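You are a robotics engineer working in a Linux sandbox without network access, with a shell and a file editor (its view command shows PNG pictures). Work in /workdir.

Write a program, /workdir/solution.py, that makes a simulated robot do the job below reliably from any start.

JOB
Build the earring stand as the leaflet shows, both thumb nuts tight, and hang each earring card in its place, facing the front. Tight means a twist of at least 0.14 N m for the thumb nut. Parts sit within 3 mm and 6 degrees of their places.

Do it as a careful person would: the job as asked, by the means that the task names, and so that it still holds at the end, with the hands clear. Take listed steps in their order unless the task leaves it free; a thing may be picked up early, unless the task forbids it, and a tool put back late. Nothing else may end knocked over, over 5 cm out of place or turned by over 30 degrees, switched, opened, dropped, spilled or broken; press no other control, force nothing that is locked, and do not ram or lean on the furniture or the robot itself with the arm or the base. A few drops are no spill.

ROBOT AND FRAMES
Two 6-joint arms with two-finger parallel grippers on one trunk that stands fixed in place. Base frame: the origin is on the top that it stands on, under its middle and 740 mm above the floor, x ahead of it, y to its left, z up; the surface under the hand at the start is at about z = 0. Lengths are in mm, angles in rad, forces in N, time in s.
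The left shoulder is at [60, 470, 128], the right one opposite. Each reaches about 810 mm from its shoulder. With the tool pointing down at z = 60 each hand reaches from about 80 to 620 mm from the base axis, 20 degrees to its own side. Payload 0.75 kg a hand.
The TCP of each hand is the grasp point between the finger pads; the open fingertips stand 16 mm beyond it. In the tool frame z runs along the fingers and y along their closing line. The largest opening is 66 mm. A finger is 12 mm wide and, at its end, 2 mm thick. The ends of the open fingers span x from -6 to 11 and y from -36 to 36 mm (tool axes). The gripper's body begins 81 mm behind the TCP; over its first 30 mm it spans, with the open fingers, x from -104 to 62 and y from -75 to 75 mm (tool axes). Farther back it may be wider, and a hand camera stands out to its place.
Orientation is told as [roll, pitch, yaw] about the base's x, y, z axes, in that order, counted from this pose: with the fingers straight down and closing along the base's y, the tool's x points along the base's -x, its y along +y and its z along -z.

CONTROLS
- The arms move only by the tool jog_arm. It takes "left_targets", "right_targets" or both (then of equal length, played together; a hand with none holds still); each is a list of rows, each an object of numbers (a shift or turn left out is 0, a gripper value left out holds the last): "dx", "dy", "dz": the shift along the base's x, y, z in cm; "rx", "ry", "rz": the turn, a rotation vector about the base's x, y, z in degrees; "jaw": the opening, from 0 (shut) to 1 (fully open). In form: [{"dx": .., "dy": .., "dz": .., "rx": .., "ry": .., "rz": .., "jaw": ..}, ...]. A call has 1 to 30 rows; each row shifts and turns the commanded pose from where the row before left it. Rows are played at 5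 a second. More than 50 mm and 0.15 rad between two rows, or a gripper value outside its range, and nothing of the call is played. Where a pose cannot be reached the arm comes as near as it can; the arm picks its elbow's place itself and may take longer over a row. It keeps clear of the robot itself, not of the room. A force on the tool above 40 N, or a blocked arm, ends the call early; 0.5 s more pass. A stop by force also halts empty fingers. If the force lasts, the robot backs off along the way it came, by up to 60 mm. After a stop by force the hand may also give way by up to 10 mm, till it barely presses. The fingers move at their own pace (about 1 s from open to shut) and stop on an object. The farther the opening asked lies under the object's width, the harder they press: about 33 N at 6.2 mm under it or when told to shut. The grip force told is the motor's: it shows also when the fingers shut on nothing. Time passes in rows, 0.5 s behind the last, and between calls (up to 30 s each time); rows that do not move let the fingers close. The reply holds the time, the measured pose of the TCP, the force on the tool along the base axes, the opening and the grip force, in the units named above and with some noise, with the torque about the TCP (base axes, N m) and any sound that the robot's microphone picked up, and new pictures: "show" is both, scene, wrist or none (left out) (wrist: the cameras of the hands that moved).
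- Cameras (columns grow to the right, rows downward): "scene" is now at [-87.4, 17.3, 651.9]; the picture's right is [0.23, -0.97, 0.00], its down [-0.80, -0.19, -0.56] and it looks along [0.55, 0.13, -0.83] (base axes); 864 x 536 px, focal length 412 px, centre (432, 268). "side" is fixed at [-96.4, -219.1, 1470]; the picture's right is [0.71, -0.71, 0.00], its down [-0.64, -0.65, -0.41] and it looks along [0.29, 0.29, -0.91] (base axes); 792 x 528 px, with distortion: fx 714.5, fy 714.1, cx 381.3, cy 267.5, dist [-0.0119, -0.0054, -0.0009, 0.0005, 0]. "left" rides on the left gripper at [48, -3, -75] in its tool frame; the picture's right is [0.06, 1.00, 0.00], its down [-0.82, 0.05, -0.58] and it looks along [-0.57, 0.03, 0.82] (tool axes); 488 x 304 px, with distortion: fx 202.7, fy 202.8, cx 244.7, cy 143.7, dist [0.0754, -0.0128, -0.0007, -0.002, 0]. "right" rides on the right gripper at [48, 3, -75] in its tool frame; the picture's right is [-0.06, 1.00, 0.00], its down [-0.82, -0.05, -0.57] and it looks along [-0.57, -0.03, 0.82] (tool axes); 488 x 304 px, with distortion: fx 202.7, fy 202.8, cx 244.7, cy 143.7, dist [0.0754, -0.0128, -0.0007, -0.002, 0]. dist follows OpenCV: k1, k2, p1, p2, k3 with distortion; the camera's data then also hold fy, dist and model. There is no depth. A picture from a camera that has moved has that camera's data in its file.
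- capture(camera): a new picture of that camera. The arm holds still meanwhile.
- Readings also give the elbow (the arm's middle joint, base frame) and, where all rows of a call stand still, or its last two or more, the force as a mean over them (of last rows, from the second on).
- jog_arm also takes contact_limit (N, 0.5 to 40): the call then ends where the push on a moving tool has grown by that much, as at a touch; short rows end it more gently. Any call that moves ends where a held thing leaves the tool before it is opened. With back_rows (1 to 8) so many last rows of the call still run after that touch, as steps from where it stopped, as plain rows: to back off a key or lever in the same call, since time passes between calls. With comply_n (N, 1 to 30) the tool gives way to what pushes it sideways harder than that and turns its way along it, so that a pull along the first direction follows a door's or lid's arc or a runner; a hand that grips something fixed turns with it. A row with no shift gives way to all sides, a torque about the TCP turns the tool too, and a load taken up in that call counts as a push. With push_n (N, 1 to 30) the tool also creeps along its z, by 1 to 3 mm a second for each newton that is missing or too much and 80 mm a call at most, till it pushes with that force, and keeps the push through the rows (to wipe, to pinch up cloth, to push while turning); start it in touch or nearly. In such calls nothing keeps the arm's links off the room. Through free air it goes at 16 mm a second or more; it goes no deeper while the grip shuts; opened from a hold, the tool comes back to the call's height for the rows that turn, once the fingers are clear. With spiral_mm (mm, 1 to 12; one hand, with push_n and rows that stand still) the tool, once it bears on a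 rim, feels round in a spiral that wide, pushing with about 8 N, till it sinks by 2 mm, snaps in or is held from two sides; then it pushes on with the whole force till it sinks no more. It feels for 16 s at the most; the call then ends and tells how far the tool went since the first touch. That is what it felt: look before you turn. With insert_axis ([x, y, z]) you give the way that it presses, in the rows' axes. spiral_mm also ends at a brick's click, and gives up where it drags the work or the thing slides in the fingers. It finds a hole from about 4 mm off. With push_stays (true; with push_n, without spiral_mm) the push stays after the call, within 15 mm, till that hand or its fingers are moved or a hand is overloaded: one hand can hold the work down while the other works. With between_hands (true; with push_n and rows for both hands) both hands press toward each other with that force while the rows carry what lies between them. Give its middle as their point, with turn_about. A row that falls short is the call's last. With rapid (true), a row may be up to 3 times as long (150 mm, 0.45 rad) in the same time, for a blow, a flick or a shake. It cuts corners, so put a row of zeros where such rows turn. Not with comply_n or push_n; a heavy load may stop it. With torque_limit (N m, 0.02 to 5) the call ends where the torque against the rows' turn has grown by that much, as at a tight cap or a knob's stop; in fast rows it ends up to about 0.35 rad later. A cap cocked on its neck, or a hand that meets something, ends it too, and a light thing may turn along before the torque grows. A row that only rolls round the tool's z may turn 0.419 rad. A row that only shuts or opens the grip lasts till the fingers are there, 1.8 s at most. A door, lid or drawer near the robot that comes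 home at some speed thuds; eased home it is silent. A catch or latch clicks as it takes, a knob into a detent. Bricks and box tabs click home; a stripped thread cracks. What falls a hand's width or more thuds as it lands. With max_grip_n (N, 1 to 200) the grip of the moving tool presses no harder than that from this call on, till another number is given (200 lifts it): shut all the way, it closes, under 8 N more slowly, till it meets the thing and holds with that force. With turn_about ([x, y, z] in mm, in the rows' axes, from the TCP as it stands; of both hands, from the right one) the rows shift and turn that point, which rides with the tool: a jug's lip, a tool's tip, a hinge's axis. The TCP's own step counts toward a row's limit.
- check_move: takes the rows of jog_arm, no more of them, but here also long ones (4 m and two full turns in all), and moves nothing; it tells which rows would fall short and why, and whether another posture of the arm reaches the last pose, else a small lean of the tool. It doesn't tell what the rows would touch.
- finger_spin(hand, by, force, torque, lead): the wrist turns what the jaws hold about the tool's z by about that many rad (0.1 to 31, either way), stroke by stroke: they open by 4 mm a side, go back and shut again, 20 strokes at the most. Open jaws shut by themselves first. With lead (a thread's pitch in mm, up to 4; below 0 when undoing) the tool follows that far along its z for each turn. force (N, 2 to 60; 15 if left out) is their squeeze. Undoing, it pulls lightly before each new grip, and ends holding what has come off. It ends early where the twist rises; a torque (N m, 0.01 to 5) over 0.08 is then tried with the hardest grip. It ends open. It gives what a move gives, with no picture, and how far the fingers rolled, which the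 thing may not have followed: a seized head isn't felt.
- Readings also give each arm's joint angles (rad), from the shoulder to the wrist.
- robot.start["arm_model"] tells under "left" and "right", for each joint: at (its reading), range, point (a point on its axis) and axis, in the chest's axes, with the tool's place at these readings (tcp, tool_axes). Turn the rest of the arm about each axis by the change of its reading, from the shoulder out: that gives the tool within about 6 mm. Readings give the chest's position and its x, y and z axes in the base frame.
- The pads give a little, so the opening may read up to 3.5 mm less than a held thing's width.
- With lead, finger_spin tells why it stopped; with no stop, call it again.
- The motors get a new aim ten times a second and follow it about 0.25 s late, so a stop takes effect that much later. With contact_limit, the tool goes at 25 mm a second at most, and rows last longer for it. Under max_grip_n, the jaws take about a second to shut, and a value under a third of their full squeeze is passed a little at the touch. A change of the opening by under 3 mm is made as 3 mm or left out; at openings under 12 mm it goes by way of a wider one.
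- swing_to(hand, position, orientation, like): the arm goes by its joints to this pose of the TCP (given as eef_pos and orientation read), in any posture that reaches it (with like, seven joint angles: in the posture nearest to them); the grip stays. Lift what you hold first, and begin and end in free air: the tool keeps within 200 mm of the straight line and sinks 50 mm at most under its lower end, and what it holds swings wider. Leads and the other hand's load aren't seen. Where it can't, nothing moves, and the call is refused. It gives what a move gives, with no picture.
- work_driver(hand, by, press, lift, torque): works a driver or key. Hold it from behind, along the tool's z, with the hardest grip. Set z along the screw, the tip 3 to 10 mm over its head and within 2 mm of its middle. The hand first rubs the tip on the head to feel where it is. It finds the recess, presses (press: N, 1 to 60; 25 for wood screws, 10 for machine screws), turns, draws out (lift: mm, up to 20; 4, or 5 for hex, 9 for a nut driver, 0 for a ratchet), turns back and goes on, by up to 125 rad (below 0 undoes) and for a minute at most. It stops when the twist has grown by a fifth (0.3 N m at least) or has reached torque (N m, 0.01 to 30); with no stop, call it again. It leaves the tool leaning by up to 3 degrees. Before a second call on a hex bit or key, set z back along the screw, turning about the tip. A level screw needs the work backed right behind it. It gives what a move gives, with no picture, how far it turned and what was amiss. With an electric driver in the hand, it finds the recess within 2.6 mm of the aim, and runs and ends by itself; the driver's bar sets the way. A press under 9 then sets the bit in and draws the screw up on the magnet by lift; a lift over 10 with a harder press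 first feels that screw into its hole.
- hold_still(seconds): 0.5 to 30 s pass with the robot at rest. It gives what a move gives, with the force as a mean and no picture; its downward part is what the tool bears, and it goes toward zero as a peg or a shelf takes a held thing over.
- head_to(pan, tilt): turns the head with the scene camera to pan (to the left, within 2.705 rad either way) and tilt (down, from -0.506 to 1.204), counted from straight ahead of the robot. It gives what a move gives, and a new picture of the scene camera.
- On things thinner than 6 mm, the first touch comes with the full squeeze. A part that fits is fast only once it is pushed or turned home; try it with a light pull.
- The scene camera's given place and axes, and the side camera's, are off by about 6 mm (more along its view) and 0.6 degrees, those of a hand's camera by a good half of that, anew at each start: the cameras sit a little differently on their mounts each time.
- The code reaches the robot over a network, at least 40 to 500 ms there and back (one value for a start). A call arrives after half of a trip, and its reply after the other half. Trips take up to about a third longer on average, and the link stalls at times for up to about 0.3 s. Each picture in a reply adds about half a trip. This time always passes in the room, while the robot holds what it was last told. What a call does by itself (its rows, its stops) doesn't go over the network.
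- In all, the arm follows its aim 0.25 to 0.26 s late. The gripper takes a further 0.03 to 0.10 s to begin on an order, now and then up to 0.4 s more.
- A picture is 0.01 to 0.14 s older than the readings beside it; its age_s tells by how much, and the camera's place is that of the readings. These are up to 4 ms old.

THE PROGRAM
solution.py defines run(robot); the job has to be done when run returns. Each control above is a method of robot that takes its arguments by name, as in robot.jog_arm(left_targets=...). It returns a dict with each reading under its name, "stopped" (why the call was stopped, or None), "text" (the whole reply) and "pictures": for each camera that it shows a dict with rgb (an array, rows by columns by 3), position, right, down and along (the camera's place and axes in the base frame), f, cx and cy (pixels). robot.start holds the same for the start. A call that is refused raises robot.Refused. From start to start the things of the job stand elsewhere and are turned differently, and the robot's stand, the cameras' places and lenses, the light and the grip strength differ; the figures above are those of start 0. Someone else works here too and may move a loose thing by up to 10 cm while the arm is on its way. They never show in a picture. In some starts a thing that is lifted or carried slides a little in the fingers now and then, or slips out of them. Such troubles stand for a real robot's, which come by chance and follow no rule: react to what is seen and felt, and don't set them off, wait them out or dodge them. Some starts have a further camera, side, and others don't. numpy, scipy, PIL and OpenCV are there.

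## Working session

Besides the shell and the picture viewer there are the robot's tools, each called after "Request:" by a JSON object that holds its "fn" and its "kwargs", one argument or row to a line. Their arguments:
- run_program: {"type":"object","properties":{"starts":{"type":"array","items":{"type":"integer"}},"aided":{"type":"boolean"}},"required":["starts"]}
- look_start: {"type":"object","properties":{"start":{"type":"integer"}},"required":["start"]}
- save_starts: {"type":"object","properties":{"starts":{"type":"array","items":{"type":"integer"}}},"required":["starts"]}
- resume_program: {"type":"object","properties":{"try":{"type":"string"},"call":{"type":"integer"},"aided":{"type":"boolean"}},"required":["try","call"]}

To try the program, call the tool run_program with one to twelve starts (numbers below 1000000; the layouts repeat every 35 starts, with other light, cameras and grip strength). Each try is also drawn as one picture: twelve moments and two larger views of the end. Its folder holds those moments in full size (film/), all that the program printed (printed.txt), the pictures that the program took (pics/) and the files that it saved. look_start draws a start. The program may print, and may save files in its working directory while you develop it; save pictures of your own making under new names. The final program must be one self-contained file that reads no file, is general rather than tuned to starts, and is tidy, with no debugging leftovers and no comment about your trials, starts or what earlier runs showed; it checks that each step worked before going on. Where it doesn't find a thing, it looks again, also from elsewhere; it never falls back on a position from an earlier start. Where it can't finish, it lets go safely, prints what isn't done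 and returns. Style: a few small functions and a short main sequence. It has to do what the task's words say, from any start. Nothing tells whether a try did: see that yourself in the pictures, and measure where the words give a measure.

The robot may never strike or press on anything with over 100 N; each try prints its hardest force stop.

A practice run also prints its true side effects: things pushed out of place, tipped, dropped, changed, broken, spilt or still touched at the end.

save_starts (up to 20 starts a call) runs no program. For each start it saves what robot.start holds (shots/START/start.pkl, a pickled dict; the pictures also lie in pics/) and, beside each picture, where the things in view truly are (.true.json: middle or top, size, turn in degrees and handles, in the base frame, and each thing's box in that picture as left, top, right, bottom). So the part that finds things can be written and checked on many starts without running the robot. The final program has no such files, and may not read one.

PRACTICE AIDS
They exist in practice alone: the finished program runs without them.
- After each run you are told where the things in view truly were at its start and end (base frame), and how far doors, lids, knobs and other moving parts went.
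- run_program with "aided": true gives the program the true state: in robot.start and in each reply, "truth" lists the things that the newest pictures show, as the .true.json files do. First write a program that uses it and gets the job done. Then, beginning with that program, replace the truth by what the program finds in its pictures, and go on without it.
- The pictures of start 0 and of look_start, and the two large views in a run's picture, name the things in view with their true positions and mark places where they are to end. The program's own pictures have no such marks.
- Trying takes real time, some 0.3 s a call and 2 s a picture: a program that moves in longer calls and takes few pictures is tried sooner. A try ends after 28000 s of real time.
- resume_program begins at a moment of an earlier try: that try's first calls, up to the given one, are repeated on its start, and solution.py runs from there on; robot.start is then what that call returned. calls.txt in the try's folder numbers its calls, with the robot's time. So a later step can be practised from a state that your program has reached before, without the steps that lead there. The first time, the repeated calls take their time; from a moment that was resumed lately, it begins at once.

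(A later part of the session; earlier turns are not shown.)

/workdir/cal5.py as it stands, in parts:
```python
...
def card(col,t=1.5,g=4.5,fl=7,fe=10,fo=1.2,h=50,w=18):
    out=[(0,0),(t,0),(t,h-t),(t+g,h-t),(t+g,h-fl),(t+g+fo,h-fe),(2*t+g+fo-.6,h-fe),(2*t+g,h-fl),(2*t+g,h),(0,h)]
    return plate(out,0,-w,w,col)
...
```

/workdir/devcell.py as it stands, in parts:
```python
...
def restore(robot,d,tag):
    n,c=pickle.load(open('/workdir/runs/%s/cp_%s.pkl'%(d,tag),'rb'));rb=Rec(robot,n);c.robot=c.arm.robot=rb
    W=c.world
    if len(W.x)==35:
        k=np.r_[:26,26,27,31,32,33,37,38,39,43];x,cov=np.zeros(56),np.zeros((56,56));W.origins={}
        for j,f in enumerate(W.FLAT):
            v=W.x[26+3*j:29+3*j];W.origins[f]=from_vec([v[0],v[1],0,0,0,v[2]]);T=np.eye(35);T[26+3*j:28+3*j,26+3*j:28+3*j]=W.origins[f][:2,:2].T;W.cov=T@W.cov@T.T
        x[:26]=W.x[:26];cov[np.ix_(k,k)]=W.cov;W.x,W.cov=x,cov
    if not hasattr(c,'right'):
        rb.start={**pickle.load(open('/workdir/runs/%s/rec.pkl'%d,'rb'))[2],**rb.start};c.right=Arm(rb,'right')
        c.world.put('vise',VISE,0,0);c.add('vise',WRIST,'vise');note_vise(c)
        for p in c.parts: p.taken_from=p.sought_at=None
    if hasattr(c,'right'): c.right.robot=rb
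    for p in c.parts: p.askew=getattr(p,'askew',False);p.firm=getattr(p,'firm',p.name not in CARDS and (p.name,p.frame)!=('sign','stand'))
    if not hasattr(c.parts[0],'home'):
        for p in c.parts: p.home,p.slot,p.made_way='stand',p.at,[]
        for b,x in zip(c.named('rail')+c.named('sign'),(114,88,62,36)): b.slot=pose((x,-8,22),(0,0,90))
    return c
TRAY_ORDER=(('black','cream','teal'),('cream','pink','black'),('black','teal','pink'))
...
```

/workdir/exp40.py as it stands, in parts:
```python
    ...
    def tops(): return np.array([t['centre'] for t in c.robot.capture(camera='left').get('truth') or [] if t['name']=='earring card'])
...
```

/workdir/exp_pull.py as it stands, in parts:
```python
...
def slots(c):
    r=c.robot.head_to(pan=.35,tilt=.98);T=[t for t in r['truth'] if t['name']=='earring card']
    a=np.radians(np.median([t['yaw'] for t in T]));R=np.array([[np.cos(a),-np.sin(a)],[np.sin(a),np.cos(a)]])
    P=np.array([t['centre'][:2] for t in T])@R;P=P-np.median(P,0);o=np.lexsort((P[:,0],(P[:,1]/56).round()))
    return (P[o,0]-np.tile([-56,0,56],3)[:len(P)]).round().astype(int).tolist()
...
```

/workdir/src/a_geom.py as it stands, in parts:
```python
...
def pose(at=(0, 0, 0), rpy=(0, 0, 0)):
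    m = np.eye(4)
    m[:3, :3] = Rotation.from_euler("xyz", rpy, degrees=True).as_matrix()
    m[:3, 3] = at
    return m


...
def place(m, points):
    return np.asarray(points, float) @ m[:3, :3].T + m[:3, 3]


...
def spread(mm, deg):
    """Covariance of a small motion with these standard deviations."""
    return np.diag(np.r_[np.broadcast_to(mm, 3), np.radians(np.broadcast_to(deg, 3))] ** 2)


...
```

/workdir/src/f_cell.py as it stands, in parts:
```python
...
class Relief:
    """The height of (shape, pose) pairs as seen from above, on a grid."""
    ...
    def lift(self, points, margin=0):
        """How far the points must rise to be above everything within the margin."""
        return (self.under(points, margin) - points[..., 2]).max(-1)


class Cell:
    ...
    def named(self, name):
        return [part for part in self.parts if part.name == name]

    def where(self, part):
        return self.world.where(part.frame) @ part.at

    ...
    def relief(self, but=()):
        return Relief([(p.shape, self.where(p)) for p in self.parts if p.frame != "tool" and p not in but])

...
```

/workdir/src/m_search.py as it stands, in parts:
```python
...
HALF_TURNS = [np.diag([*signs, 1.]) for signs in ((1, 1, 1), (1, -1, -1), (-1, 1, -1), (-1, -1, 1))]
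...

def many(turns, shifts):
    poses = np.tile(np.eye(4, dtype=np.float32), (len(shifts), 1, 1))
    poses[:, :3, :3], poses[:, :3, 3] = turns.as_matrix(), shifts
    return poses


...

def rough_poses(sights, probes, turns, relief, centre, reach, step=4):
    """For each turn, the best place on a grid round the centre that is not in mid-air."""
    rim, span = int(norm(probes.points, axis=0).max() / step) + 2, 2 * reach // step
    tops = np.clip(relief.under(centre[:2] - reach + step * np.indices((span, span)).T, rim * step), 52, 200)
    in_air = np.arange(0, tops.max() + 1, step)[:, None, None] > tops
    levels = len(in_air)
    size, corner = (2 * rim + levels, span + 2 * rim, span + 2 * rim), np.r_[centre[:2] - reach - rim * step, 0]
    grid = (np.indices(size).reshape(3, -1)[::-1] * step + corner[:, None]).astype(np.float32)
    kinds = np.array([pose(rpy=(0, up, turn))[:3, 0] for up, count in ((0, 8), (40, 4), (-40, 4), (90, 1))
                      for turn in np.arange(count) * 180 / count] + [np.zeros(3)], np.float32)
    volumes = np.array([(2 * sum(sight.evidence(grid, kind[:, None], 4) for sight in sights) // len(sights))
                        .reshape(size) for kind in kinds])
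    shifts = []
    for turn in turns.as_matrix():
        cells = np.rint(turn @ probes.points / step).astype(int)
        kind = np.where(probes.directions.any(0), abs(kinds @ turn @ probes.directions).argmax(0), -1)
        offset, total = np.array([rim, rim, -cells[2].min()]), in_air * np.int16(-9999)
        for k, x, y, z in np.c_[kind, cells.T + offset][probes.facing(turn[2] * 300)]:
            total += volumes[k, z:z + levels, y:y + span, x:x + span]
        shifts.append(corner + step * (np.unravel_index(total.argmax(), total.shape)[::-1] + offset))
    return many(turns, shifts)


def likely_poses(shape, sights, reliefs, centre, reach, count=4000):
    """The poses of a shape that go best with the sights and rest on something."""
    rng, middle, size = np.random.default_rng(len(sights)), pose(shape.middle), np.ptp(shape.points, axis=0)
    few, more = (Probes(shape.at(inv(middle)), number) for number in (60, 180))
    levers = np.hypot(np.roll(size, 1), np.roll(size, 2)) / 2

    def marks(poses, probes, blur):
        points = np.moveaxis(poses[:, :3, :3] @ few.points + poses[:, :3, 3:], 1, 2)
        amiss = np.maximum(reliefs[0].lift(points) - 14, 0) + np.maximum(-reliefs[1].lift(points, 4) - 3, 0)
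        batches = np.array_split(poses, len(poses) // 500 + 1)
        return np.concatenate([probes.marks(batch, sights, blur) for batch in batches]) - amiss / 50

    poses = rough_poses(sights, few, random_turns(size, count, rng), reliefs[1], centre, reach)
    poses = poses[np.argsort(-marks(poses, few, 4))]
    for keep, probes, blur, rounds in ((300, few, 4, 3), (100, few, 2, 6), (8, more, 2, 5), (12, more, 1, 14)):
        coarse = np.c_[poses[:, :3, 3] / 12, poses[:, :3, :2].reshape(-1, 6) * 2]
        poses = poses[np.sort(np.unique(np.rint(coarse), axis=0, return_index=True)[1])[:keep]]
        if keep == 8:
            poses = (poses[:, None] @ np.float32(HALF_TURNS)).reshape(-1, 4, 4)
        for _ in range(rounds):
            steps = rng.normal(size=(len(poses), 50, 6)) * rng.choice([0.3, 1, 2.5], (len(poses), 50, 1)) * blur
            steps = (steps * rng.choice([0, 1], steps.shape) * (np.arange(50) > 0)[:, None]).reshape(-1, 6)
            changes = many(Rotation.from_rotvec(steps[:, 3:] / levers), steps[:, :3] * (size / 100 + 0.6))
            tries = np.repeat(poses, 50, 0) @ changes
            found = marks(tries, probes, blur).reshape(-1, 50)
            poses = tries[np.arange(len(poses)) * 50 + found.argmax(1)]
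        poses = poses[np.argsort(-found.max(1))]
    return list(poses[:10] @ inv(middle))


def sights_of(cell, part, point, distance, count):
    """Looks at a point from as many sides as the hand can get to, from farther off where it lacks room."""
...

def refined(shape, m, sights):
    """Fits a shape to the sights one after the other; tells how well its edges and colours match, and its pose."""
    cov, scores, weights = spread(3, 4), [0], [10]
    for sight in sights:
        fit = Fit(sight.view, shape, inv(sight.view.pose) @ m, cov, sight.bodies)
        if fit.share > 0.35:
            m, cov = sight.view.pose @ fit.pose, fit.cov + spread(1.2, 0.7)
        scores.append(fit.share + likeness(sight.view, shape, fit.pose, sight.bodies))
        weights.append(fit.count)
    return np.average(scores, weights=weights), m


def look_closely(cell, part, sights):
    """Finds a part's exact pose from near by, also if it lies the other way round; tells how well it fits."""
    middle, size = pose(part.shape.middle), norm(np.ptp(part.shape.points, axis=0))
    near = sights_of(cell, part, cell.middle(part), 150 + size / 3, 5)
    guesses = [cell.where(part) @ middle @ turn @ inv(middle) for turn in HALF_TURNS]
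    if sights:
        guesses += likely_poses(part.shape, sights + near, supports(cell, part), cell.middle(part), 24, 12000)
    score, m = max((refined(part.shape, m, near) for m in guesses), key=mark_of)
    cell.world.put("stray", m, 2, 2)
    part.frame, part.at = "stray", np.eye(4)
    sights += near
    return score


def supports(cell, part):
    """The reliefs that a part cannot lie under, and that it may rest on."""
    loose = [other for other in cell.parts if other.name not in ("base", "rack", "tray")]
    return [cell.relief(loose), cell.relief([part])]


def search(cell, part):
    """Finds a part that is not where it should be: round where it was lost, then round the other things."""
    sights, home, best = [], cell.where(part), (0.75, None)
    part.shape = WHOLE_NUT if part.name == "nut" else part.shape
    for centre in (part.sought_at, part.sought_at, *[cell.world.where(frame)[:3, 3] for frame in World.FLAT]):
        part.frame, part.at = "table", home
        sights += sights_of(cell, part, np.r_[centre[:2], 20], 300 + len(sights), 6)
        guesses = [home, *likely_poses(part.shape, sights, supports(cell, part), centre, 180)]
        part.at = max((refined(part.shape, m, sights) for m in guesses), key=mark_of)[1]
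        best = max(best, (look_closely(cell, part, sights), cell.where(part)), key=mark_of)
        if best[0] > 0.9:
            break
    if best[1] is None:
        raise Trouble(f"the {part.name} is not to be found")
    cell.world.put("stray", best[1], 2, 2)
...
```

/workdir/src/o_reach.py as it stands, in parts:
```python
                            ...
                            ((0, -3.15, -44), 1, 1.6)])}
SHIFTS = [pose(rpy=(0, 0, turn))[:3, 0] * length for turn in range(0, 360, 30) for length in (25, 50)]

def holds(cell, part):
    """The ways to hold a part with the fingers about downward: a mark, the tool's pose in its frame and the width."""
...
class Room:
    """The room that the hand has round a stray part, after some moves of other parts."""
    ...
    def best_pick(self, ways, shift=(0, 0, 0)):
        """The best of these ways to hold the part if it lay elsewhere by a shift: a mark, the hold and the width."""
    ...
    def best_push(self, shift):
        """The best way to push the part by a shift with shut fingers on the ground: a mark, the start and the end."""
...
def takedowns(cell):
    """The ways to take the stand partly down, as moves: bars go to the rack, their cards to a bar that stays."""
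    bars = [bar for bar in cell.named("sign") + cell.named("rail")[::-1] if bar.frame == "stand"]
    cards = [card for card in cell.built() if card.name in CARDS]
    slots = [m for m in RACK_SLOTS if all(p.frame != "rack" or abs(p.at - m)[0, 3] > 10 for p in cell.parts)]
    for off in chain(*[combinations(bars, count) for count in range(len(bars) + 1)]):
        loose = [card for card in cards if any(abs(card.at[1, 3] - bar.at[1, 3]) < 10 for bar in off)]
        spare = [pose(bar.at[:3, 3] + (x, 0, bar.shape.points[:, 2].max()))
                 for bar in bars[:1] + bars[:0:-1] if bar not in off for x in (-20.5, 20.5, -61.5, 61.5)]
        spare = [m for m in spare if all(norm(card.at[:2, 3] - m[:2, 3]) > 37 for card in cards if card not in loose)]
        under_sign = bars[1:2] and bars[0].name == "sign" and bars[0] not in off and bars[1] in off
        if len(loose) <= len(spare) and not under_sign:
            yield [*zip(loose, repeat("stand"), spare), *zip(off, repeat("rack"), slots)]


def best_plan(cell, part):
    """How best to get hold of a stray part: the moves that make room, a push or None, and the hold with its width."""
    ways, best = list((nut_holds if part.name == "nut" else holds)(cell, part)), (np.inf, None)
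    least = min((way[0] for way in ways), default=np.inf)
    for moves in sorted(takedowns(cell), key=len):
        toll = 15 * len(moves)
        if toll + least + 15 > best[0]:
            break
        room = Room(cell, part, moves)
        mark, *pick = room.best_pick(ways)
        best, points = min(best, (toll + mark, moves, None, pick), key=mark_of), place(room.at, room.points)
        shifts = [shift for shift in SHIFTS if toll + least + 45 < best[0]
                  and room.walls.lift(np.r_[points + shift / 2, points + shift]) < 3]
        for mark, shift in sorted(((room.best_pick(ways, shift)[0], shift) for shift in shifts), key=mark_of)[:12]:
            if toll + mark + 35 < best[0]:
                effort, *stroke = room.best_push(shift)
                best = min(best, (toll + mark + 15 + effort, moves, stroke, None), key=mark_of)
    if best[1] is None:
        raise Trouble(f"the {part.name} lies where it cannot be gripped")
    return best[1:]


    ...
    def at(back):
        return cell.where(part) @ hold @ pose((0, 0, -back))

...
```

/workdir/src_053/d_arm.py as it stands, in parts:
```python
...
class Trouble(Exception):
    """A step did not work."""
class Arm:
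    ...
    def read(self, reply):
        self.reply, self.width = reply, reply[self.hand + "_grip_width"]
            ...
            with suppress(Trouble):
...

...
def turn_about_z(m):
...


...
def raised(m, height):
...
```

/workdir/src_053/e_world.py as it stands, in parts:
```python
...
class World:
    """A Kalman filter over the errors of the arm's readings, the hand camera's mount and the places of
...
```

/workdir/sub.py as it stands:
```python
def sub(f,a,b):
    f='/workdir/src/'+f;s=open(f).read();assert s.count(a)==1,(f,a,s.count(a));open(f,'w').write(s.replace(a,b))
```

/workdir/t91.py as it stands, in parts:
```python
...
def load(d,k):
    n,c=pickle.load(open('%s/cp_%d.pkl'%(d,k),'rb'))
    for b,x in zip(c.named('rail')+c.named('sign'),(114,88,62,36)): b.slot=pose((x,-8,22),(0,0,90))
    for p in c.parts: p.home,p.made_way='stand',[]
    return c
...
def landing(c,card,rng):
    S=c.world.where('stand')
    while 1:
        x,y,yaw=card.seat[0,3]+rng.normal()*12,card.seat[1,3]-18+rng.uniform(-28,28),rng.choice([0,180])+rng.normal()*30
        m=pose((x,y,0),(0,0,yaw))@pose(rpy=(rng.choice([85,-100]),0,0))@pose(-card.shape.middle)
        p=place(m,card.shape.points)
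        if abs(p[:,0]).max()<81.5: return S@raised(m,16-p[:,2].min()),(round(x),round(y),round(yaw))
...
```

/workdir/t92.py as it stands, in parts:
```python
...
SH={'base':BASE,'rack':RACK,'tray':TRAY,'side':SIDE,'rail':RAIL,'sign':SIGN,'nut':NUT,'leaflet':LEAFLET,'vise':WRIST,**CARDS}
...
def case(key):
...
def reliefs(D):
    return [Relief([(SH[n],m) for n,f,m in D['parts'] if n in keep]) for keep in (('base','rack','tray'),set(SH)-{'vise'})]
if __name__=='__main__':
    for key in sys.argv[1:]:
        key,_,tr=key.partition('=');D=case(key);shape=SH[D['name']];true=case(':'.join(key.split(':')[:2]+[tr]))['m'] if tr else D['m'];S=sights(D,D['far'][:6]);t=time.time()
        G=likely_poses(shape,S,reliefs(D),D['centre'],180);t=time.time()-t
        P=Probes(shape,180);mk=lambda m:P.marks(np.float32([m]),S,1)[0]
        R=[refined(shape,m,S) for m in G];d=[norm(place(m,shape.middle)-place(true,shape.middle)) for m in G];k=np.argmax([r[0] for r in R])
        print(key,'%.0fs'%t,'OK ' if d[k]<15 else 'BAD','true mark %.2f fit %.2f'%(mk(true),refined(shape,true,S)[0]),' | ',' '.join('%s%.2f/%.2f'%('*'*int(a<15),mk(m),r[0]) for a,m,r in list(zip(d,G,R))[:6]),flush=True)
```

```bash
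cd /workdir && cat > /tmp/e2.py <<'EOF'
import sys; sys.path.insert(0,'/workdir')
from sub import sub
sub('m_search.py','''def many(turns, shifts):''','''class Ground:
    """What a missing part may rest on, and the boards that it cannot be in, unless in one of their slots."""

    def __init__(self, cell, part):
        self.tops = cell.relief([part])
        self.boards = Relief([(p.shape, raised(cell.where(p), -10 * (p.name == "tray" or part.name not in CARDS)))
                              for p in cell.parts if p.name in ("base", "rack", "tray")])

    def amiss(self, points):
        """By how much these points are sunk into a board or float in the air."""
        return np.maximum(self.boards.lift(points) - 4, 0) + np.maximum(-self.tops.lift(points, 4) - 3, 0)


def many(turns, shifts):''')
sub('m_search.py','''def rough_poses(sights, probes, turns, relief, centre, reach, step=4):
    """For each turn, the best place on a grid round the centre that is not in mid-air."""''','''def rough_poses(sights, probes, turns, relief, centre, reach, top, step=4):
    """For each turn, the best place on a grid round the centre that is neither in mid-air nor above the top."""''')
sub('m_search.py','rim * step), 52, 200)','rim * step), 52, top)')
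sub('m_search.py','''def likely_poses(shape, sights, reliefs, centre, reach, count=4000):''','''def likely_poses(shape, sights, ground, centre, reach, top, count=4000):''')
sub('m_search.py','''        points = np.moveaxis(poses[:, :3, :3] @ few.points + poses[:, :3, 3:], 1, 2)
        amiss = np.maximum(reliefs[0].lift(points) - 14, 0) + np.maximum(-reliefs[1].lift(points, 4) - 3, 0)
''','''        amiss = ground.amiss(np.moveaxis(poses[:, :3, :3] @ few.points + poses[:, :3, 3:], 1, 2))
''')
sub('m_search.py','reliefs[1], centre, reach)','ground.tops, centre, reach, top)')
sub('m_search.py','''def refined(shape, m, sights):''','''def refined(shape, m, sights, ground):''')
sub('m_search.py','spread(3, 4), [0], [10]','spread(3, 4), [0], [40]')
sub('m_search.py','''    return np.average(scores, weights=weights), m
''','''    return np.average(scores, weights=weights) - min(ground.amiss(place(m, shape.points)) / 25, 0.5), m
''')
a=open('/workdir/src/m_search.py').read()
i=a.index('def look_closely')
a=a[:i]+'''def look_closely(cell, part, sights):
    """Finds a part's exact pose from near by, also if it lies the other way round; tells how well it fits."""
    middle, size = pose(part.shape.middle), norm(np.ptp(part.shape.points, axis=0))
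    near, ground = sights_of(cell, part, cell.middle(part), 150 + size / 3, 5), Ground(cell, part)
    guesses = [cell.where(part) @ middle @ turn @ inv(middle) for turn in HALF_TURNS]
    if sights:
        guesses += likely_poses(part.shape, sights + near, ground, cell.middle(part), 24, 200, 12000)
    score, m = max((refined(part.shape, m, near, ground) for m in guesses), key=mark_of)
    cell.world.put("stray", m, 2, 2)
    part.frame, part.at = "stray", np.eye(4)
    sights += near
    return score


def search(cell, part):
    """Finds a part that is not where it should be: round where it was lost, in the stand and round the rest."""
    sights, home, best = [], cell.where(part), (0.67, None)
    part.shape = WHOLE_NUT if part.name == "nut" else part.shape
    stand, rack, tray = (cell.world.where(frame)[:3, 3] for frame in World.FLAT)
    for centre, reach, top in ((part.sought_at, 180, 52), (stand, 120, 200), (part.sought_at, 180, 52),
                               (stand, 180, 52), (tray, 180, 52), (rack, 180, 52)):
        part.frame, part.at = "table", home
        sights += sights_of(cell, part, np.r_[centre[:2], top / 3], 120 + reach + len(sights), 6)
        ground = Ground(cell, part)
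        guesses = [home, *likely_poses(part.shape, sights, ground, centre, reach, top)]
        part.at = max((refined(part.shape, m, sights, ground) for m in guesses), key=mark_of)[1]
        best = max(best, (look_closely(cell, part, sights), cell.where(part)), key=mark_of)
        if best[0] > 0.81:
            break
    if best[1] is None:
        raise Trouble(f"the {part.name} is not to be found")
    cell.world.put("stray", best[1], 2, 2)
    part.sought_at = None
'''
open('/workdir/src/m_search.py','w').write(a)
EOF
python3 /tmp/e2.py; grep -n "look_closely" src/*.py; ls runs/053_*/search_*.pkl | tr '\n' ' '; grep -h "NEAR" runs/053_start{91,93,78,90,87,81}/log.txt | cut -c1-220
```

```text
src/m_search.py:194:def look_closely(cell, part, sights):
src/m_search.py:220:        best = max(best, (look_closely(cell, part, sights), cell.where(part)), key=mark_of)
src/n_vise.py:104:    if look_closely(cell, part, []) < 0.6:
src/o_reach.py:213:            look_closely(cell, part, [])
src/p_main.py:89:        look_closely(cell, part, [])
runs/053_start41/search_207.pkl runs/053_start41/search_231.pkl runs/053_start41/search_255.pkl runs/053_start41/search_268.pkl runs/053_start41/search_288.pkl runs/053_start41/search_332.pkl runs/053_start41/search_340.pkl runs/053_start41/search_364.pkl runs/053_start41/search_410.pkl runs/053_start41/search_472.pkl runs/053_start41/search_522.pkl runs/053_start78/search_268.pkl runs/053_start78/search_303.pkl runs/053_start78/search_338.pkl runs/053_start78/search_373.pkl runs/053_start78/search_408.pkl runs/053_start81/search_168.pkl runs/053_start81/search_227.pkl runs/053_start83/search_250.pkl runs/053_start83/search_294.pkl runs/053_start83/search_326.pkl runs/053_start83/search_358.pkl runs/053_start83/search_415.pkl runs/053_start83/search_463.pkl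 runs/053_start84/search_175.pkl runs/053_start84/search_262.pkl runs/053_start84/search_305.pkl runs/053_start84/search_348.pkl runs/053_start84/search_379.pkl runs/053_start84/search_492.pkl runs/053_start84/search_539.pkl runs/053_start84/search_586.pkl runs/053_start84/search_633.pkl runs/053_start85/search_209.pkl runs/053_start85/search_233.pkl runs/053_start85/search_257.pkl runs/053_start85/search_270.pkl runs/053_start85/search_290.pkl runs/053_start85/search_341.pkl runs/053_start87/search_265.pkl runs/053_start87/search_327.pkl runs/053_start87/search_373.pkl runs/053_start87/search_403.pkl runs/053_start87/search_438.pkl runs/053_start87/search_473.pkl runs/053_start87/search_508.pkl runs/053_start87/search_543.pkl runs/053_start88/search_453.pkl runs/053_start88/search_542.pkl runs/053_start88/search_592.pkl runs/053_start88/search_664.pkl runs/053_start90/search_405.pkl runs/053_start90/search_440.pkl runs/053_start90/search_475.pkl runs/053_start90/search_510.pkl runs/053_start90/search_545.pkl runs/053_start91/search_165.pkl runs/053_start92/search_325.pkl runs/053_start93/search_158.pkl runs/053_start93/search_181.pkl 165 NEAR cream 0 [0.0, 0.0, 0.0, 0.0, 0.0, 0.0, 0.0, 0.0, 0.0, 0.0, 0.0, 0.0, 0.0, 0.0] [546. -43. 143.] tilt 54 TRUE (array([ 77., -31., 112.]), 2)
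158 NEAR black 1 [0.21, 0.36, 0.08, 0.31, 0.82, 0.63, 0.77, 0.53, 0.43, 0.55, 0.26, 0.39, 0.56, 0.77] [ 15. -15.  22.] tilt 119 TRUE (array([-217.,   25.,   -9.]), 4)
181 NEAR black 5 [0.55, 0.56, 0.65, 0.51, 1.34, 0.0, 1.18, 1.28, 0.08, -0.16, 0.38, 0.0, 0.34, -0.09] [266. 198.   9.] tilt 97 TRUE (array([-18., 175., -22.]), 4)
268 NEAR teal 5 [0.94, 0.46, 0.62, 0.54, 0.96, 0.67, 0.63, 0.46, 0.47, 0.58, 0.57, 0.55] [289. 247.  23.] tilt 86 TRUE (array([ 1., -3.,  2.]), 85)
303 NEAR teal 5 [1.03, 0.44, 0.58, 0.56, 0.98, 0.65, 0.64, 0.53, 0.48, 0.56, 0.55, 0.57, 0.32, 0.4] [289. 248.  22.] tilt 87 TRUE (array([ 1., -2.,  1.]), 85)
338 NEAR teal 5 [0.98, 0.43, 0.56, 0.53, 0.58, 0.67, 0.99, 0.42, 0.55, 0.43, 0.56, 0.41, 0.53, 0.53] [288. 248.  23.] tilt 86 TRUE (array([ 0., -2.,  2.]), 85)
373 NEAR teal 5 [0.97, 0.45, 0.57, 0.54, 0.9, 0.67, 0.62, 0.45, 0.5, 0.56, 0.65, 0.56, 0.36, 0.8] [288. 248.  23.] tilt 87 TRUE (array([ 0., -2.,  2.]), 85)
408 NEAR teal 5 [0.99, 0.43, 0.63, 0.53, 0.98, 0.61, 0.63, 0.41, 0.48, 0.52, 0.41, 0.63, 0.59, 0.8] [289. 248.  23.] tilt 87 TRUE (array([ 1., -2.,  2.]), 85)
405 NEAR pink 5 [1.15, 0.63, 0.72, 0.56, 1.1, 1.1, 1.17, 0.49, 0.53, 0.51, 0.69, 0.5, 0.24, 0.73] [355. 231.  34.] tilt 90 TRUE (array([-2.,  2., -0.]), 90)
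440 NEAR pink 5 [1.19, 0.56, 0.78, 0.52, 1.16, 0.7, 0.65, 0.65, 0.56, 0.17, 0.03, 0.55, 0.47, 0.19] [355. 231.  34.] tilt 91 TRUE (array([-2.,  2., -0.]), 90)
475 NEAR pink 5 [1.02, 0.57, 0.72, 0.58, 1.06, 0.52, 0.75, 0.88, 0.68, 0.5, 0.51, 0.75, 0.39, 0.44] [355. 231.  34.] tilt 91 TRUE (array([-2.,  2.,  0.]), 90)
510 NEAR pink 5 [1.03, 0.55, 0.76, 0.58, 1.05, 1.04, 0.51, 0.6, 0.46, 0.46, 0.7, 0.28, 0.22, 0.41] [355. 231.  34.] tilt 90 TRUE (array([-2.,  2.,  0.]), 90)
545 NEAR pink 5 [1.13, 0.61, 0.76, 0.59, 1.15, 0.54, 0.51, 0.54, 0.64, 0.62, 0.48, 0.31, 0.17, 0.38] [355. 231.  34.] tilt 90 TRUE (array([-2.,  2., -0.]), 90)
265 NEAR cream 5 [0.99, 0.42, 0.48, 0.51, 1.11, 0.75, 0.52, 0.69, 0.41, 0.63, 0.29, 0.3, 0.38, 0.65] [341. 184.  35.] tilt 91 TRUE (array([-5., -3.,  1.]), 90)
327 NEAR rail 5 [1.27, 1.24, 1.23, 1.29] [228. 125. 236.] tilt 3 TRUE (array([-8., -0., -0.]), 3)
373 NEAR cream 5 [1.2, 0.51, 0.93, 1.05, 1.18, 1.0, 0.98, 1.05, 0.0, 0.0, 0.0, -0.0, 0.11, -0.0] [341. 183.  34.] tilt 91 TRUE (array([-5., -4., -0.]), 90)
403 NEAR cream 5 [1.13, 0.66, 1.01, 0.85, 1.14, 1.01, 1.12, 1.15, 1.01, 0.71, 0.71, 0.88, 1.05, 0.8] [356. 178.  19.] tilt 79 TRUE (array([-7., -4., -0.]), 80)
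438 NEAR cream 5 [1.14, 0.68, 1.01, 0.86, 1.12, 1.01, 0.84, 1.01, 0.72, 0.48, 0.26, 0.37, 0.27] [357. 178.  18.] tilt 79 TRUE (array([-6., -4., -1.]), 80)
473 NEAR cream 5 [1.08, 0.68, 0.99, 0.83, 1.0, 1.01, 1.07, 0.86, 1.12, 0.7, 0.95, 0.69] [357. 178.  18.] tilt 79 TRUE (array([-6., -4., -1.]), 80)
508 NEAR cream 5 [1.11, 0.72, 1.01, 0.79, 1.11, 0.99, 1.09, 1.01, 0.83, 0.73, 0.75, 0.71] [356. 178.  19.] tilt 79 TRUE (array([-7., -4., -0.]), 80)
543 NEAR cream 5 [1.12, 0.68, 1.0, 0.85, 1.14, 1.15, 1.01, 1.01, 1.12, 1.15, 0.84, 0.72, 0.63, 0.84] [357. 178.  18.] tilt 79 TRUE (array([-6., -4., -1.]), 80)
168 NEAR black 5 [1.15, 0.52, 0.91, 0.69, 0.91, 1.15, 0.53, 1.15, 0.69] [367.  82.  14.] tilt 109 TRUE (array([-3., -2.,  1.]), 109)
227 NEAR black 5 [1.1, 0.6, 0.94, 0.75, 1.09, 1.1, 0.97, 0.57, 0.72] [368.  81.  14.] tilt 108 TRUE (array([-2., -4.,  1.]), 109)
```

```bash
cd /workdir && export OMP_NUM_THREADS=1 OPENBLAS_NUM_THREADS=1 && python3 - <<'EOF'
import sys; sys.path.insert(0,'/workdir')
from sub import sub
sub('n_vise.py','look_closely(cell, part, []) < 0.6','look_closely(cell, part, []) < 0.55')
a=open('t92.py').read()
a=a.replace('''if __name__==''','''def ground(D):
    g=Ground.__new__(Ground);g.tops=Relief([(SH[n],m) for n,f,m in D['parts'] if n!='vise' or D['right']<10])
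    g.boards=Relief([(SH[n],raised(m,-10*(n=='tray' or D['name'] not in CARDS))) for n,f,m in D['parts'] if n in ('base','rack','tray')]);return g
if __name__==''')
a=a.replace("reliefs(D),D['centre'],180)","ground(D),D['centre'],180,52)").replace("refined(shape,m,S)","refined(shape,m,S,ground(D))").replace("refined(shape,true,S)","refined(shape,true,S,ground(D))")
open('t92.py','w').write(a)
EOF
cat > t94.py <<'EOF'
"offline: new scores of the stored close looks, right and wrong"
from t92 import *
out=[]
for i in (0,1): out+=pickle.load(open('/tmp/t93_%d.pkl'%i,'rb'))
for key,name,err,s,n,k,deep in sorted(out,key=lambda o:o[2]>12):
    D=case(key);am=ground(D).amiss(place(D['m'],SH[name].points))
    new=s*(n+10)/(n+40)-min(am/25,.5)
    if (err<12 and new<.9) or (err>=12 and new>.55): print(key,name,'err %.0f old %.2f n %d amiss %.1f new %.2f'%(err,s,n,am,new),'R' if err<12 else 'WRONG')
print(len(out),sum(o[2]<12 for o in out))
EOF
python3 t94.py
```

```text
045:12:594 black err 8 old 0.74 n 134 amiss 0.0 new 0.62 R
045:7:1109 cream err 6 old 1.31 n 277 amiss 185.0 new 0.69 R
045:7:776 black err 6 old 1.42 n 280 amiss 183.2 new 0.79 R
045:7:946 cream err 6 old 1.30 n 278 amiss 186.2 new 0.68 R
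050:2:755 pink err 4 old 1.45 n 278 amiss 214.5 new 0.82 R
050:34:722 pink err 6 old 1.34 n 266 amiss 190.4 new 0.71 R
050:90:489 black err 4 old 0.99 n 142 amiss 0.0 new 0.82 R
050:90:559 black err 4 old 0.92 n 144 amiss 0.0 new 0.77 R
050:90:629 black err 4 old 0.86 n 143 amiss 0.0 new 0.72 R
053:78:268 teal err 3 old 0.96 n 149 amiss 0.0 new 0.81 R
053:78:338 teal err 3 old 0.99 n 150 amiss 0.0 new 0.83 R
053:78:408 teal err 3 old 0.99 n 138 amiss 0.0 new 0.82 R
053:83:463 teal err 9 old 1.38 n 307 amiss 118.4 new 0.76 R
053:85:209 black err 8 old 0.86 n 288 amiss 0.0 new 0.78 R
053:85:257 black err 7 old 0.87 n 285 amiss 0.0 new 0.79 R
053:85:290 black err 7 old 0.88 n 295 amiss 0.0 new 0.80 R
053:88:453 cream err 5 old 1.29 n 299 amiss 212.1 new 0.68 R
053:88:592 cream err 5 old 1.37 n 283 amiss 219.8 new 0.75 R
053:90:475 pink err 3 old 1.06 n 122 amiss 0.0 new 0.87 R
039:38:1018 black err 5 old 1.46 n 308 amiss 204.2 new 0.83 R
039:38:1112 pink err 5 old 1.37 n 298 amiss 207.7 new 0.75 R
045:4:641 cream err 4 old 1.34 n 290 amiss 190.9 new 0.72 R
045:7:1026 cream err 5 old 1.33 n 312 amiss 193.4 new 0.71 R
050:34:674 pink err 5 old 0.96 n 276 amiss 0.0 new 0.87 R
050:90:524 black err 3 old 0.93 n 144 amiss 0.0 new 0.78 R
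050:90:594 black err 3 old 0.94 n 139 amiss 0.0 new 0.78 R
050:90:653 black err 4 old 0.99 n 146 amiss 0.0 new 0.83 R
053:41:522 cream err 1 old 1.26 n 307 amiss 212.9 new 0.65 R
053:78:303 teal err 2 old 1.03 n 144 amiss 0.0 new 0.86 R
053:78:373 teal err 3 old 0.97 n 151 amiss 0.0 new 0.82 R
053:83:250 teal err 6 old 1.10 n 122 amiss 0.0 new 0.90 R
053:83:415 teal err 8 old 0.94 n 206 amiss 0.0 new 0.83 R
053:85:233 black err 8 old 0.86 n 287 amiss 0.0 new 0.78 R
053:85:341 black err 8 old 1.39 n 335 amiss 196.3 new 0.78 R
053:87:327 rail err 8 old 1.29 n 533 amiss 201.3 new 0.73 R
053:88:664 cream err 5 old 1.29 n 286 amiss 209.0 new 0.67 R
053:90:510 pink err 3 old 1.05 n 130 amiss 0.0 new 0.87 R
045:12:679 black err 115 old 1.31 n 176 amiss 7.2 new 0.84 WRONG
045:12:779 black err 392 old 0.64 n 182 amiss 0.0 new 0.56 WRONG
045:29:928 pink err 37 old 0.90 n 55 amiss 0.0 new 0.62 WRONG
045:12:624 black err 39 old 0.91 n 339 amiss 1.4 new 0.78 WRONG
045:29:973 pink err 61 old 0.91 n 120 amiss 0.0 new 0.74 WRONG
053:41:288 cream err 80 old 0.80 n 367 amiss 0.0 new 0.74 WRONG
112 95
```

```bash
cd /workdir && export OMP_NUM_THREADS=1 OPENBLAS_NUM_THREADS=1 && python3 - <<'EOF'
import sys; sys.path.insert(0,'/workdir')
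from sub import sub
sub('m_search.py','''    for centre, reach, top in ((part.sought_at, 180, 52), (stand, 120, 200), (part.sought_at, 180, 52),
                               (stand, 180, 52), (tray, 180, 52), (rack, 180, 52)):
''','''    regions = [(part.sought_at, 180, 52), (stand, 120, 200), *[(p, 180, 52) for p in (part.sought_at, tray, stand, rack)]]
    for k, (centre, reach, top) in enumerate(regions):
''')
sub('m_search.py','if best[0] > 0.81:','if best[0] > 0.84 - 0.03 * k:')
sub('m_search.py','''    regions = [(part.sought_at, 180, 52), (stand, 120, 200), *[(p, 180, 52) for p in (part.sought_at, tray, stand, rack)]]
''','''    regions = [(centre, 180, 52) for centre in (part.sought_at, part.sought_at, tray, stand, rack)]
    regions.insert(1, (stand, 120, 200))
''')
a=open('devcell.py').read()
a=a.replace('''    if not hasattr(c.parts[0],'home'):
        for p in c.parts: p.home,p.slot,p.made_way='stand',p.at,[]
        for b,x in zip(c.named('rail')+c.named('sign'),(114,88,62,36)): b.slot=pose((x,-8,22),(0,0,90))
''','''    for p in c.parts: p.home,p.aim,p.made_way=getattr(p,'home','stand'),getattr(p,'aim',0),getattr(p,'made_way',[])
''')
open('devcell.py','w').write(a)
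EOF
cat > t95.py <<'EOF'
"offline: why a plan fails; t95.py RUNDIR N"
from t91 import *
n,c=pickle.load(open('runs/%s/cp_plan%s.pkl'%(sys.argv[1],sys.argv[2]),'rb'))
part=[p for p in c.parts if p.frame=='stray'][0];S=inv(c.world.where('stand'));m=S@c.where(part)
print(part.name,place(m,part.shape.middle).round(),'x',m[:3,0].round(1),'y',m[:3,1].round(1),'z',m[:3,2].round(1),'stand',c.world.where('stand')[:3,3].round(),np.degrees(turn_about_z(c.world.where('stand'))).round())
ways=list(holds(c,part));print(len(ways),'ways',collections.Counter(w[2] for w in ways),'least',min(w[0] for w in ways))
for moves in sorted(takedowns(c),key=len):
    room=Room(c,part,moves);r=''.join('c' if p.name in CARDS else 'LMTS'[int(np.argmin([abs(p.at[1,3]-y) for y,_ in NOTCHES]))] for p,_,_ in moves)
    points=place(room.at,room.points)
    shifts=[s for s in SHIFTS if room.walls.lift(np.r_[points+s/2,points+s])<3]
    good=sorted([(room.best_pick(ways,s)[0],s) for s in shifts],key=mark_of)
    print(r or '-','pick %.0f'%room.best_pick(ways)[0],'shifts',len(shifts),[('%.0f'%g,(S[:3,:3]@s)[:2].round().tolist(),'%.0f'%room.best_push(s)[0]) for g,s in good[:5] if g<1e9],flush=True)
EOF
(python3 t95.py 053_start90 405 > /tmp/a.txt &  python3 t95.py 053_start78 268 > /tmp/b.txt; wait); python3 t95.py 053_start87 403 > /tmp/c.txt; cat /tmp/a.txt /tmp/b.txt /tmp/c.txt
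```

```text
pink [-43.  14.  34.] x [-0. -0.  1.] y [-0.3 -1.  -0. ] z [ 1.  -0.3  0. ] stand [344. 186.   0.] -86.0
68 ways Counter({50: 42, 7.9: 14, 1.6: 12}) least 23.58205587029658
- pick inf shifts 15 [('59', [22.0, -45.0], 'inf')]
S pick inf shifts 15 [('50', [28.0, 41.0], 'inf'), ('59', [22.0, -45.0], 'inf'), ('73', [4.0, 50.0], 'inf')]
L pick inf shifts 15 [('48', [41.0, -28.0], 'inf'), ('48', [-4.0, -50.0], 'inf'), ('51', [22.0, -45.0], 'inf'), ('69', [50.0, -4.0], 'inf')]
SL pick inf shifts 15 [('48', [41.0, -28.0], 'inf'), ('48', [-4.0, -50.0], 'inf'), ('50', [28.0, 41.0], 'inf'), ('51', [22.0, -45.0], 'inf'), ('69', [50.0, -4.0], 'inf')]
cccM pick inf shifts 15 []
cccST pick inf shifts 15 [('50', [28.0, 41.0], 'inf'), ('50', [23.0, 11.0], 'inf'), ('58', [14.0, 21.0], 'inf'), ('73', [4.0, 50.0], 'inf')]
cccSM pick inf shifts 15 [('50', [28.0, 41.0], 'inf'), ('73', [4.0, 50.0], 'inf')]
teal [-61.  33.  23.] x [1.  0.1 0. ] y [-0.   0.1  1. ] z [ 0.1 -1.   0.1] stand [342. 203.   0.] -11.0
84 ways Counter({36: 42, 50: 42}) least 1.2645581055846289
- pick inf shifts 12 [('64', [33.0, -38.0], 'inf'), ('72', [16.0, 47.0], 'inf'), ('100', [38.0, 33.0], 'inf')]
S pick inf shifts 12 [('64', [33.0, -38.0], 'inf'), ('78', [16.0, 47.0], 'inf'), ('99', [38.0, 33.0], 'inf'), ('128', [49.0, 10.0], 'inf')]
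M pick inf shifts 12 [('64', [33.0, -38.0], 'inf'), ('100', [38.0, 33.0], 'inf')]
L pick inf shifts 12 [('22', [47.0, -16.0], 'inf'), ('26', [33.0, -38.0], 'inf'), ('32', [49.0, 10.0], 'inf'), ('100', [38.0, 33.0], 'inf')]
SM pick inf shifts 12 [('64', [33.0, -38.0], 'inf'), ('78', [16.0, 47.0], 'inf'), ('112', [38.0, 33.0], 'inf'), ('128', [49.0, 10.0], 'inf')]
SL pick inf shifts 12 [('22', [47.0, -16.0], 'inf'), ('26', [33.0, -38.0], 'inf'), ('32', [49.0, 10.0], 'inf'), ('78', [16.0, 47.0], 'inf'), ('112', [38.0, 33.0], 'inf')]
ML pick inf shifts 12 [('19', [47.0, -16.0], 'inf'), ('26', [33.0, -38.0], 'inf'), ('32', [49.0, 10.0], 'inf'), ('36', [38.0, 33.0], 'inf')]
SML pick inf shifts 12 [('19', [47.0, -16.0], 'inf'), ('26', [33.0, -38.0], 'inf'), ('32', [49.0, 10.0], 'inf'), ('36', [38.0, 33.0], 'inf'), ('78', [16.0, 47.0], 'inf')]
cccST pick inf shifts 12 [('58', [10.0, -49.0], 'inf'), ('78', [16.0, 47.0], 'inf'), ('95', [38.0, 33.0], 'inf'), ('108', [49.0, 10.0], 'inf')]
cccSTM pick inf shifts 12 [('27', [49.0, 10.0], 'inf'), ('57', [33.0, -38.0], 'inf'), ('58', [10.0, -49.0], 'inf'), ('78', [16.0, 47.0], 'inf'), ('95', [38.0, 33.0], 'inf')]
cccSTL pick inf shifts 12 [('26', [33.0, -38.0], 'inf'), ('32', [47.0, -16.0], 'inf'), ('78', [16.0, 47.0], 'inf'), ('95', [38.0, 33.0], 'inf'), ('108', [49.0, 10.0], 'inf')]
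cream [47.  9. 19.] x [ 0.2  1.  -0. ] y [-0.2  0.  -1. ] z [-1.   0.2  0.2] stand [348. 226.   0.] -92.0
84 ways Counter({36: 42, 50: 42}) least 1.2645581055846289
- pick inf shifts 13 [('63', [-24.0, -44.0], 'inf'), ('71', [-43.0, -26.0], 'inf'), ('83', [-50.0, -2.0], 'inf')]
S pick inf shifts 13 [('63', [-24.0, -44.0], 'inf'), ('71', [-43.0, -26.0], 'inf'), ('83', [-50.0, -2.0], 'inf')]
```

```bash
cd /workdir && export OMP_NUM_THREADS=1 OPENBLAS_NUM_THREADS=1 && python3 - <<'EOF'
import sys; sys.path.insert(0,'/workdir')
from sub import sub
sub('o_reach.py','norm(card.at[:2, 3] - m[:2, 3]) > 37','norm(card.at[:3, 3] - m[:3, 3]) > 37')
sub('o_reach.py','for length in (25, 50)]','for length in (25, 50, 80)]')
sub('o_reach.py','''        shifts = [shift for shift in SHIFTS if toll + least + 45 < best[0]
''','''        shifts = [shift for shift in SHIFTS @ cell.world.where("stand")[:3, :3].T if toll + least + 45 < best[0]
''')
a=open('t95.py').read().replace("for s in SHIFTS if","for s in SHIFTS@inv(S)[:3,:3].T if");open('t95.py','w').write(a)
a=open('t91.py').read().replace("    for b,x in zip(c.named('rail')+c.named('sign'),(114,88,62,36)): b.slot=pose((x,-8,22),(0,0,90))\n","").replace("p.home,p.made_way='stand',[]","p.home,p.made_way,p.aim='stand',[],0")
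a=a.replace("pose(rpy=(rng.choice([85,-100]),0,0))","pose(rpy=[(85,0,0),(-100,0,0),(0,90,90)][rng.integers(3)])")
open('t91.py','w').write(a)
EOF
(python3 t95.py 053_start90 405 > /tmp/a.txt &  python3 t95.py 053_start78 268 > /tmp/b.txt; wait); python3 t95.py 053_start87 403 > /tmp/c.txt; cat /tmp/a.txt /tmp/b.txt /tmp/c.txt | cut -c1-200
```

```text
pink [-43.  14.  34.] x [-0. -0.  1.] y [-0.3 -1.  -0. ] z [ 1.  -0.3  0. ] stand [344. 186.   0.] -86.0
68 ways Counter({50: 42, 7.9: 14, 1.6: 12}) least 23.58205587029658
- pick inf shifts 23 [('47', [40.0, -69.0], 'inf'), ('49', [-0.0, -80.0], 'inf'), ('59', [25.0, -43.0], 'inf'), ('66', [69.0, -40.0], 'inf'), ('79', [40.0, 69.0], 'inf')]
S pick inf shifts 23 [('47', [40.0, -69.0], 'inf'), ('49', [-0.0, -80.0], 'inf'), ('50', [40.0, 69.0], 'inf'), ('50', [25.0, 43.0], 'inf'), ('52', [0.0, 80.0], 'inf')]
L pick inf shifts 23 [('47', [40.0, -69.0], 'inf'), ('47', [69.0, -40.0], 'inf'), ('48', [43.0, -25.0], 'inf'), ('48', [-0.0, -50.0], 'inf'), ('49', [-0.0, -80.0], 'inf')]
SL pick inf shifts 23 [('47', [40.0, -69.0], 'inf'), ('47', [69.0, -40.0], 'inf'), ('48', [43.0, -25.0], 'inf'), ('48', [-0.0, -50.0], 'inf'), ('49', [-0.0, -80.0], 'inf')]
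cccM pick inf shifts 23 [('47', [40.0, -69.0], 'inf'), ('49', [-0.0, -80.0], 'inf'), ('59', [25.0, -43.0], 'inf'), ('66', [69.0, -40.0], 'inf')]
cccST pick inf shifts 23 [('47', [40.0, -69.0], 'inf'), ('50', [22.0, 12.0], 'inf'), ('50', [40.0, 69.0], 'inf'), ('50', [25.0, 43.0], 'inf'), ('51', [-0.0, -80.0], 'inf')]
cccSM pick inf shifts 23 [('47', [40.0, -69.0], 'inf'), ('50', [40.0, 69.0], 'inf'), ('50', [25.0, 43.0], 'inf'), ('51', [-0.0, -80.0], 'inf'), ('52', [0.0, 80.0], 'inf')]
cccML pick inf shifts 23 [('47', [40.0, -69.0], '28'), ('47', [69.0, -40.0], 'inf'), ('47', [43.0, -25.0], 'inf'), ('47', [50.0, 0.0], 'inf'), ('48', [-0.0, -50.0], '28')]
teal [-61.  33.  23.] x [1.  0.1 0. ] y [-0.   0.1  1. ] z [ 0.1 -1.   0.1] stand [342. 203.   0.] -11.0
84 ways Counter({36: 42, 50: 42}) least 1.2645581055846289
- pick inf shifts 16 [('22', [40.0, -69.0], 'inf'), ('62', [40.0, 69.0], 'inf'), ('64', [25.0, -43.0], 'inf'), ('66', [69.0, -40.0], 'inf'), ('73', [0.0, 80.0], 'inf')]
S pick inf shifts 16 [('22', [40.0, -69.0], 'inf'), ('64', [25.0, -43.0], 'inf'), ('66', [69.0, -40.0], 'inf'), ('67', [40.0, 69.0], 'inf'), ('77', [0.0, 80.0], 'inf')]
M pick inf shifts 16 [('22', [40.0, -69.0], 'inf'), ('62', [40.0, 69.0], 'inf'), ('64', [25.0, -43.0], 'inf'), ('66', [69.0, -40.0], 'inf'), ('73', [0.0, 80.0], 'inf')]
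L pick inf shifts 16 [('15', [40.0, -69.0], 'inf'), ('22', [43.0, -25.0], 'inf'), ('25', [69.0, -40.0], 'inf'), ('32', [50.0, 0.0], 'inf'), ('34', [25.0, -43.0], 'inf')]
SM pick inf shifts 16 [('22', [40.0, -69.0], 'inf'), ('64', [25.0, -43.0], 'inf'), ('66', [69.0, -40.0], 'inf'), ('67', [40.0, 69.0], 'inf'), ('77', [0.0, 80.0], 'inf')]
SL pick inf shifts 16 [('15', [40.0, -69.0], 'inf'), ('22', [43.0, -25.0], 'inf'), ('25', [69.0, -40.0], 'inf'), ('32', [50.0, 0.0], 'inf'), ('34', [25.0, -43.0], 'inf')]
ML pick inf shifts 16 [('15', [40.0, -69.0], 'inf'), ('15', [69.0, -40.0], 'inf'), ('19', [43.0, -25.0], 'inf'), ('22', [50.0, 0.0], 'inf'), ('26', [80.0, -0.0], 'inf')]
SML pick inf shifts 16 [('15', [40.0, -69.0], 'inf'), ('15', [69.0, -40.0], 'inf'), ('19', [43.0, -25.0], 'inf'), ('22', [50.0, 0.0], 'inf'), ('26', [80.0, -0.0], 'inf')]
cccST pick inf shifts 16 [('41', [0.0, 80.0], 'inf'), ('45', [40.0, -69.0], 'inf'), ('63', [40.0, 69.0], 'inf'), ('74', [25.0, -43.0], 'inf'), ('83', [69.0, 40.0], 'inf')]
cccSTM pick inf shifts 16 [('41', [0.0, 80.0], 'inf'), ('45', [40.0, -69.0], 'inf'), ('49', [25.0, -43.0], 'inf'), ('57', [69.0, -40.0], 'inf'), ('63', [40.0, 69.0], 'inf')]
cccSTL pick inf shifts 16 [('15', [40.0, -69.0], 'inf'), ('15', [69.0, -40.0], 'inf'), ('32', [43.0, -25.0], 'inf'), ('34', [25.0, -43.0], 'inf'), ('41', [0.0, 80.0], 'inf')]
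cream [47.  9. 19.] x [ 0.2  1.  -0. ] y [-0.2  0.  -1. ] z [-1.   0.2  0.2] stand [348. 226.   0.] -92.0
84 ways Counter({36: 42, 50: 42}) least 1.2645581055846289
- pick inf shifts 18 [('12', [-40.0, -69.0], 'inf'), ('59', [-69.0, -40.0], 'inf'), ('63', [-25.0, -43.0], 'inf'), ('71', [-43.0, -25.0], 'inf'), ('83', [-50.0, 0.0], 'inf')]
S pick inf shifts 18 [('12', [-40.0, -69.0], 'inf'), ('59', [-69.0, -40.0], 'inf'), ('63', [-25.0, -43.0], 'inf'), ('71', [-43.0, -25.0], 'inf'), ('83', [-50.0, 0.0], 'inf')]
cM pick inf shifts 18 [('8', [-40.0, -69.0], '32'), ('20', [-0.0, -50.0], '31'), ('43', [-69.0, -40.0], 'inf'), ('55', [-43.0, -25.0], 'inf'), ('63', [-25.0, -43.0], '32')]
```

```bash
cd /workdir && export OMP_NUM_THREADS=1 OPENBLAS_NUM_THREADS=1 && (timeout 500 python3 t91.py 1 22 > /tmp/a.txt & timeout 500 python3 t91.py 2 22 > /tmp/b.txt; wait); cat /tmp/a.txt /tmp/b.txt
```

```text
048:85 16 yaw-92 (10, -24, 207) L pick 7 4s
050:41 15 yaw6 (-58, -9, 189) cccSTM pick 50 42s
050:41 17 yaw6 (59, -14, -14) L pick 1 4s
046:62 15 yaw-2 (-52, -9, 172) ML push [  0 -33] 38s
046:29 17 yaw-173 (49, -5, -81) L push [  0 -88] 12s
046:61 16 yaw-86 (-2, -16, 187) L push [  0 -88] 13s
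046:67 10 yaw-100 (-13, 49, 19) cST push [29 50] 50s
048:83 9 yaw105 (-58, 32, 3) STML push [  0 -58] 44s
050:2 20 yaw-178 (-60, -55, -3)  pick 1 1s
048:92 16 yaw-96 (0, -24, 207) L pick 7 4s
050:13 17 yaw105 (42, 13, 26) L push [-76 -44] 19s
046:65 20 yaw-92 (-41, -21, -9) L push [  0 -88] 14s
050:80 9 yaw-170 (-49, 46, 6) ML pick 1 18s
048:84 9 yaw-176 (-49, 51, 188) ML pick 7 24s
046:59 16 yaw-99 (-4, -8, 188) L pick 36 9s
048:85 16 yaw-92 (-4, 14, -13) L pick 1 12s
046:67 9 yaw-100 (-50, 18, 207) L pick 7 13s
050:2 20 yaw-178 (-41, -48, 172) L pick 50 6s
048:87 15 yaw-92 (-48, -8, 176) L pick 7 9s
046:60 20 yaw-74 (-37, -40, 135) L push [ 44 -76] 14s
046:60 9 yaw-74 (-53, 10, 174) STML push [ 44 -76] 56s
046:63 16 yaw91 (0, -11, 14) L pick 36 16s
Counter({(1, False): 9, (1, True): 5, (4, True): 2, (2, False): 2, (6, False): 1, (2, True): 1, (3, True): 1, (0, False): 1})
050:4 9 yaw-92 (-38, 17, 188) ML push [  0 -88] 29s
046:64 15 yaw-172 (-40, -24, 156) ML pick 50 9s
050:9 15 yaw-90 (-53, 22, 184) L push [33  0] 35s
046:59 11 yaw-98 (62, 35, 192) ML push [ 0 33] 42s
050:92 10 yaw-96 (9, 32, 128) cSTM pick 50 33s
048:85 10 yaw-92 (10, 56, 202)  pick 1 1s
048:89 15 yaw-179 (-49, -3, 146) ML pick 50 12s
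046:65 15 yaw-91 (-49, 2, -32) ML pick 50 18s
046:61 16 yaw-86 (12, -3, -56) L push [ 29 -50] 10s
048:86 9 yaw17 (-40, 32, 36) ML pick 7 27s
048:84 11 yaw-176 (64, 39, -8) ccSTM pick 50 40s
048:81 11 yaw168 (51, 53, -46) ccST pick 50 29s
048:87 16 yaw-93 (14, -4, 0) L pick 7 4s
046:59 17 yaw-98 (58, -4, 153) L pick 7 10s
046:61 16 yaw-86 (4, -30, 159) L push [-44 -76] 19s
046:66 17 yaw-88 (51, -15, -27) L pick 36 7s
048:86 10 yaw17 (14, 61, 43) cST pick 50 31s
046:66 9 yaw-89 (-50, 26, 181) STML pick 50 38s
050:41 11 yaw6 (44, 31, 133) ccSTM pick 50 35s
046:29 10 yaw-173 (5, 60, 74) cST push [ 0 58] 40s
050:92 17 yaw-96 (47, -28, 209) L push [-44 -76] 14s
046:61 16 yaw-86 (4, 17, -5) L pick 1 12s
Counter({(2, False): 4, (1, True): 4, (1, False): 4, (4, False): 3, (2, True): 2, (5, False): 2, (0, False): 1, (3, False): 1, (3, True): 1})
```

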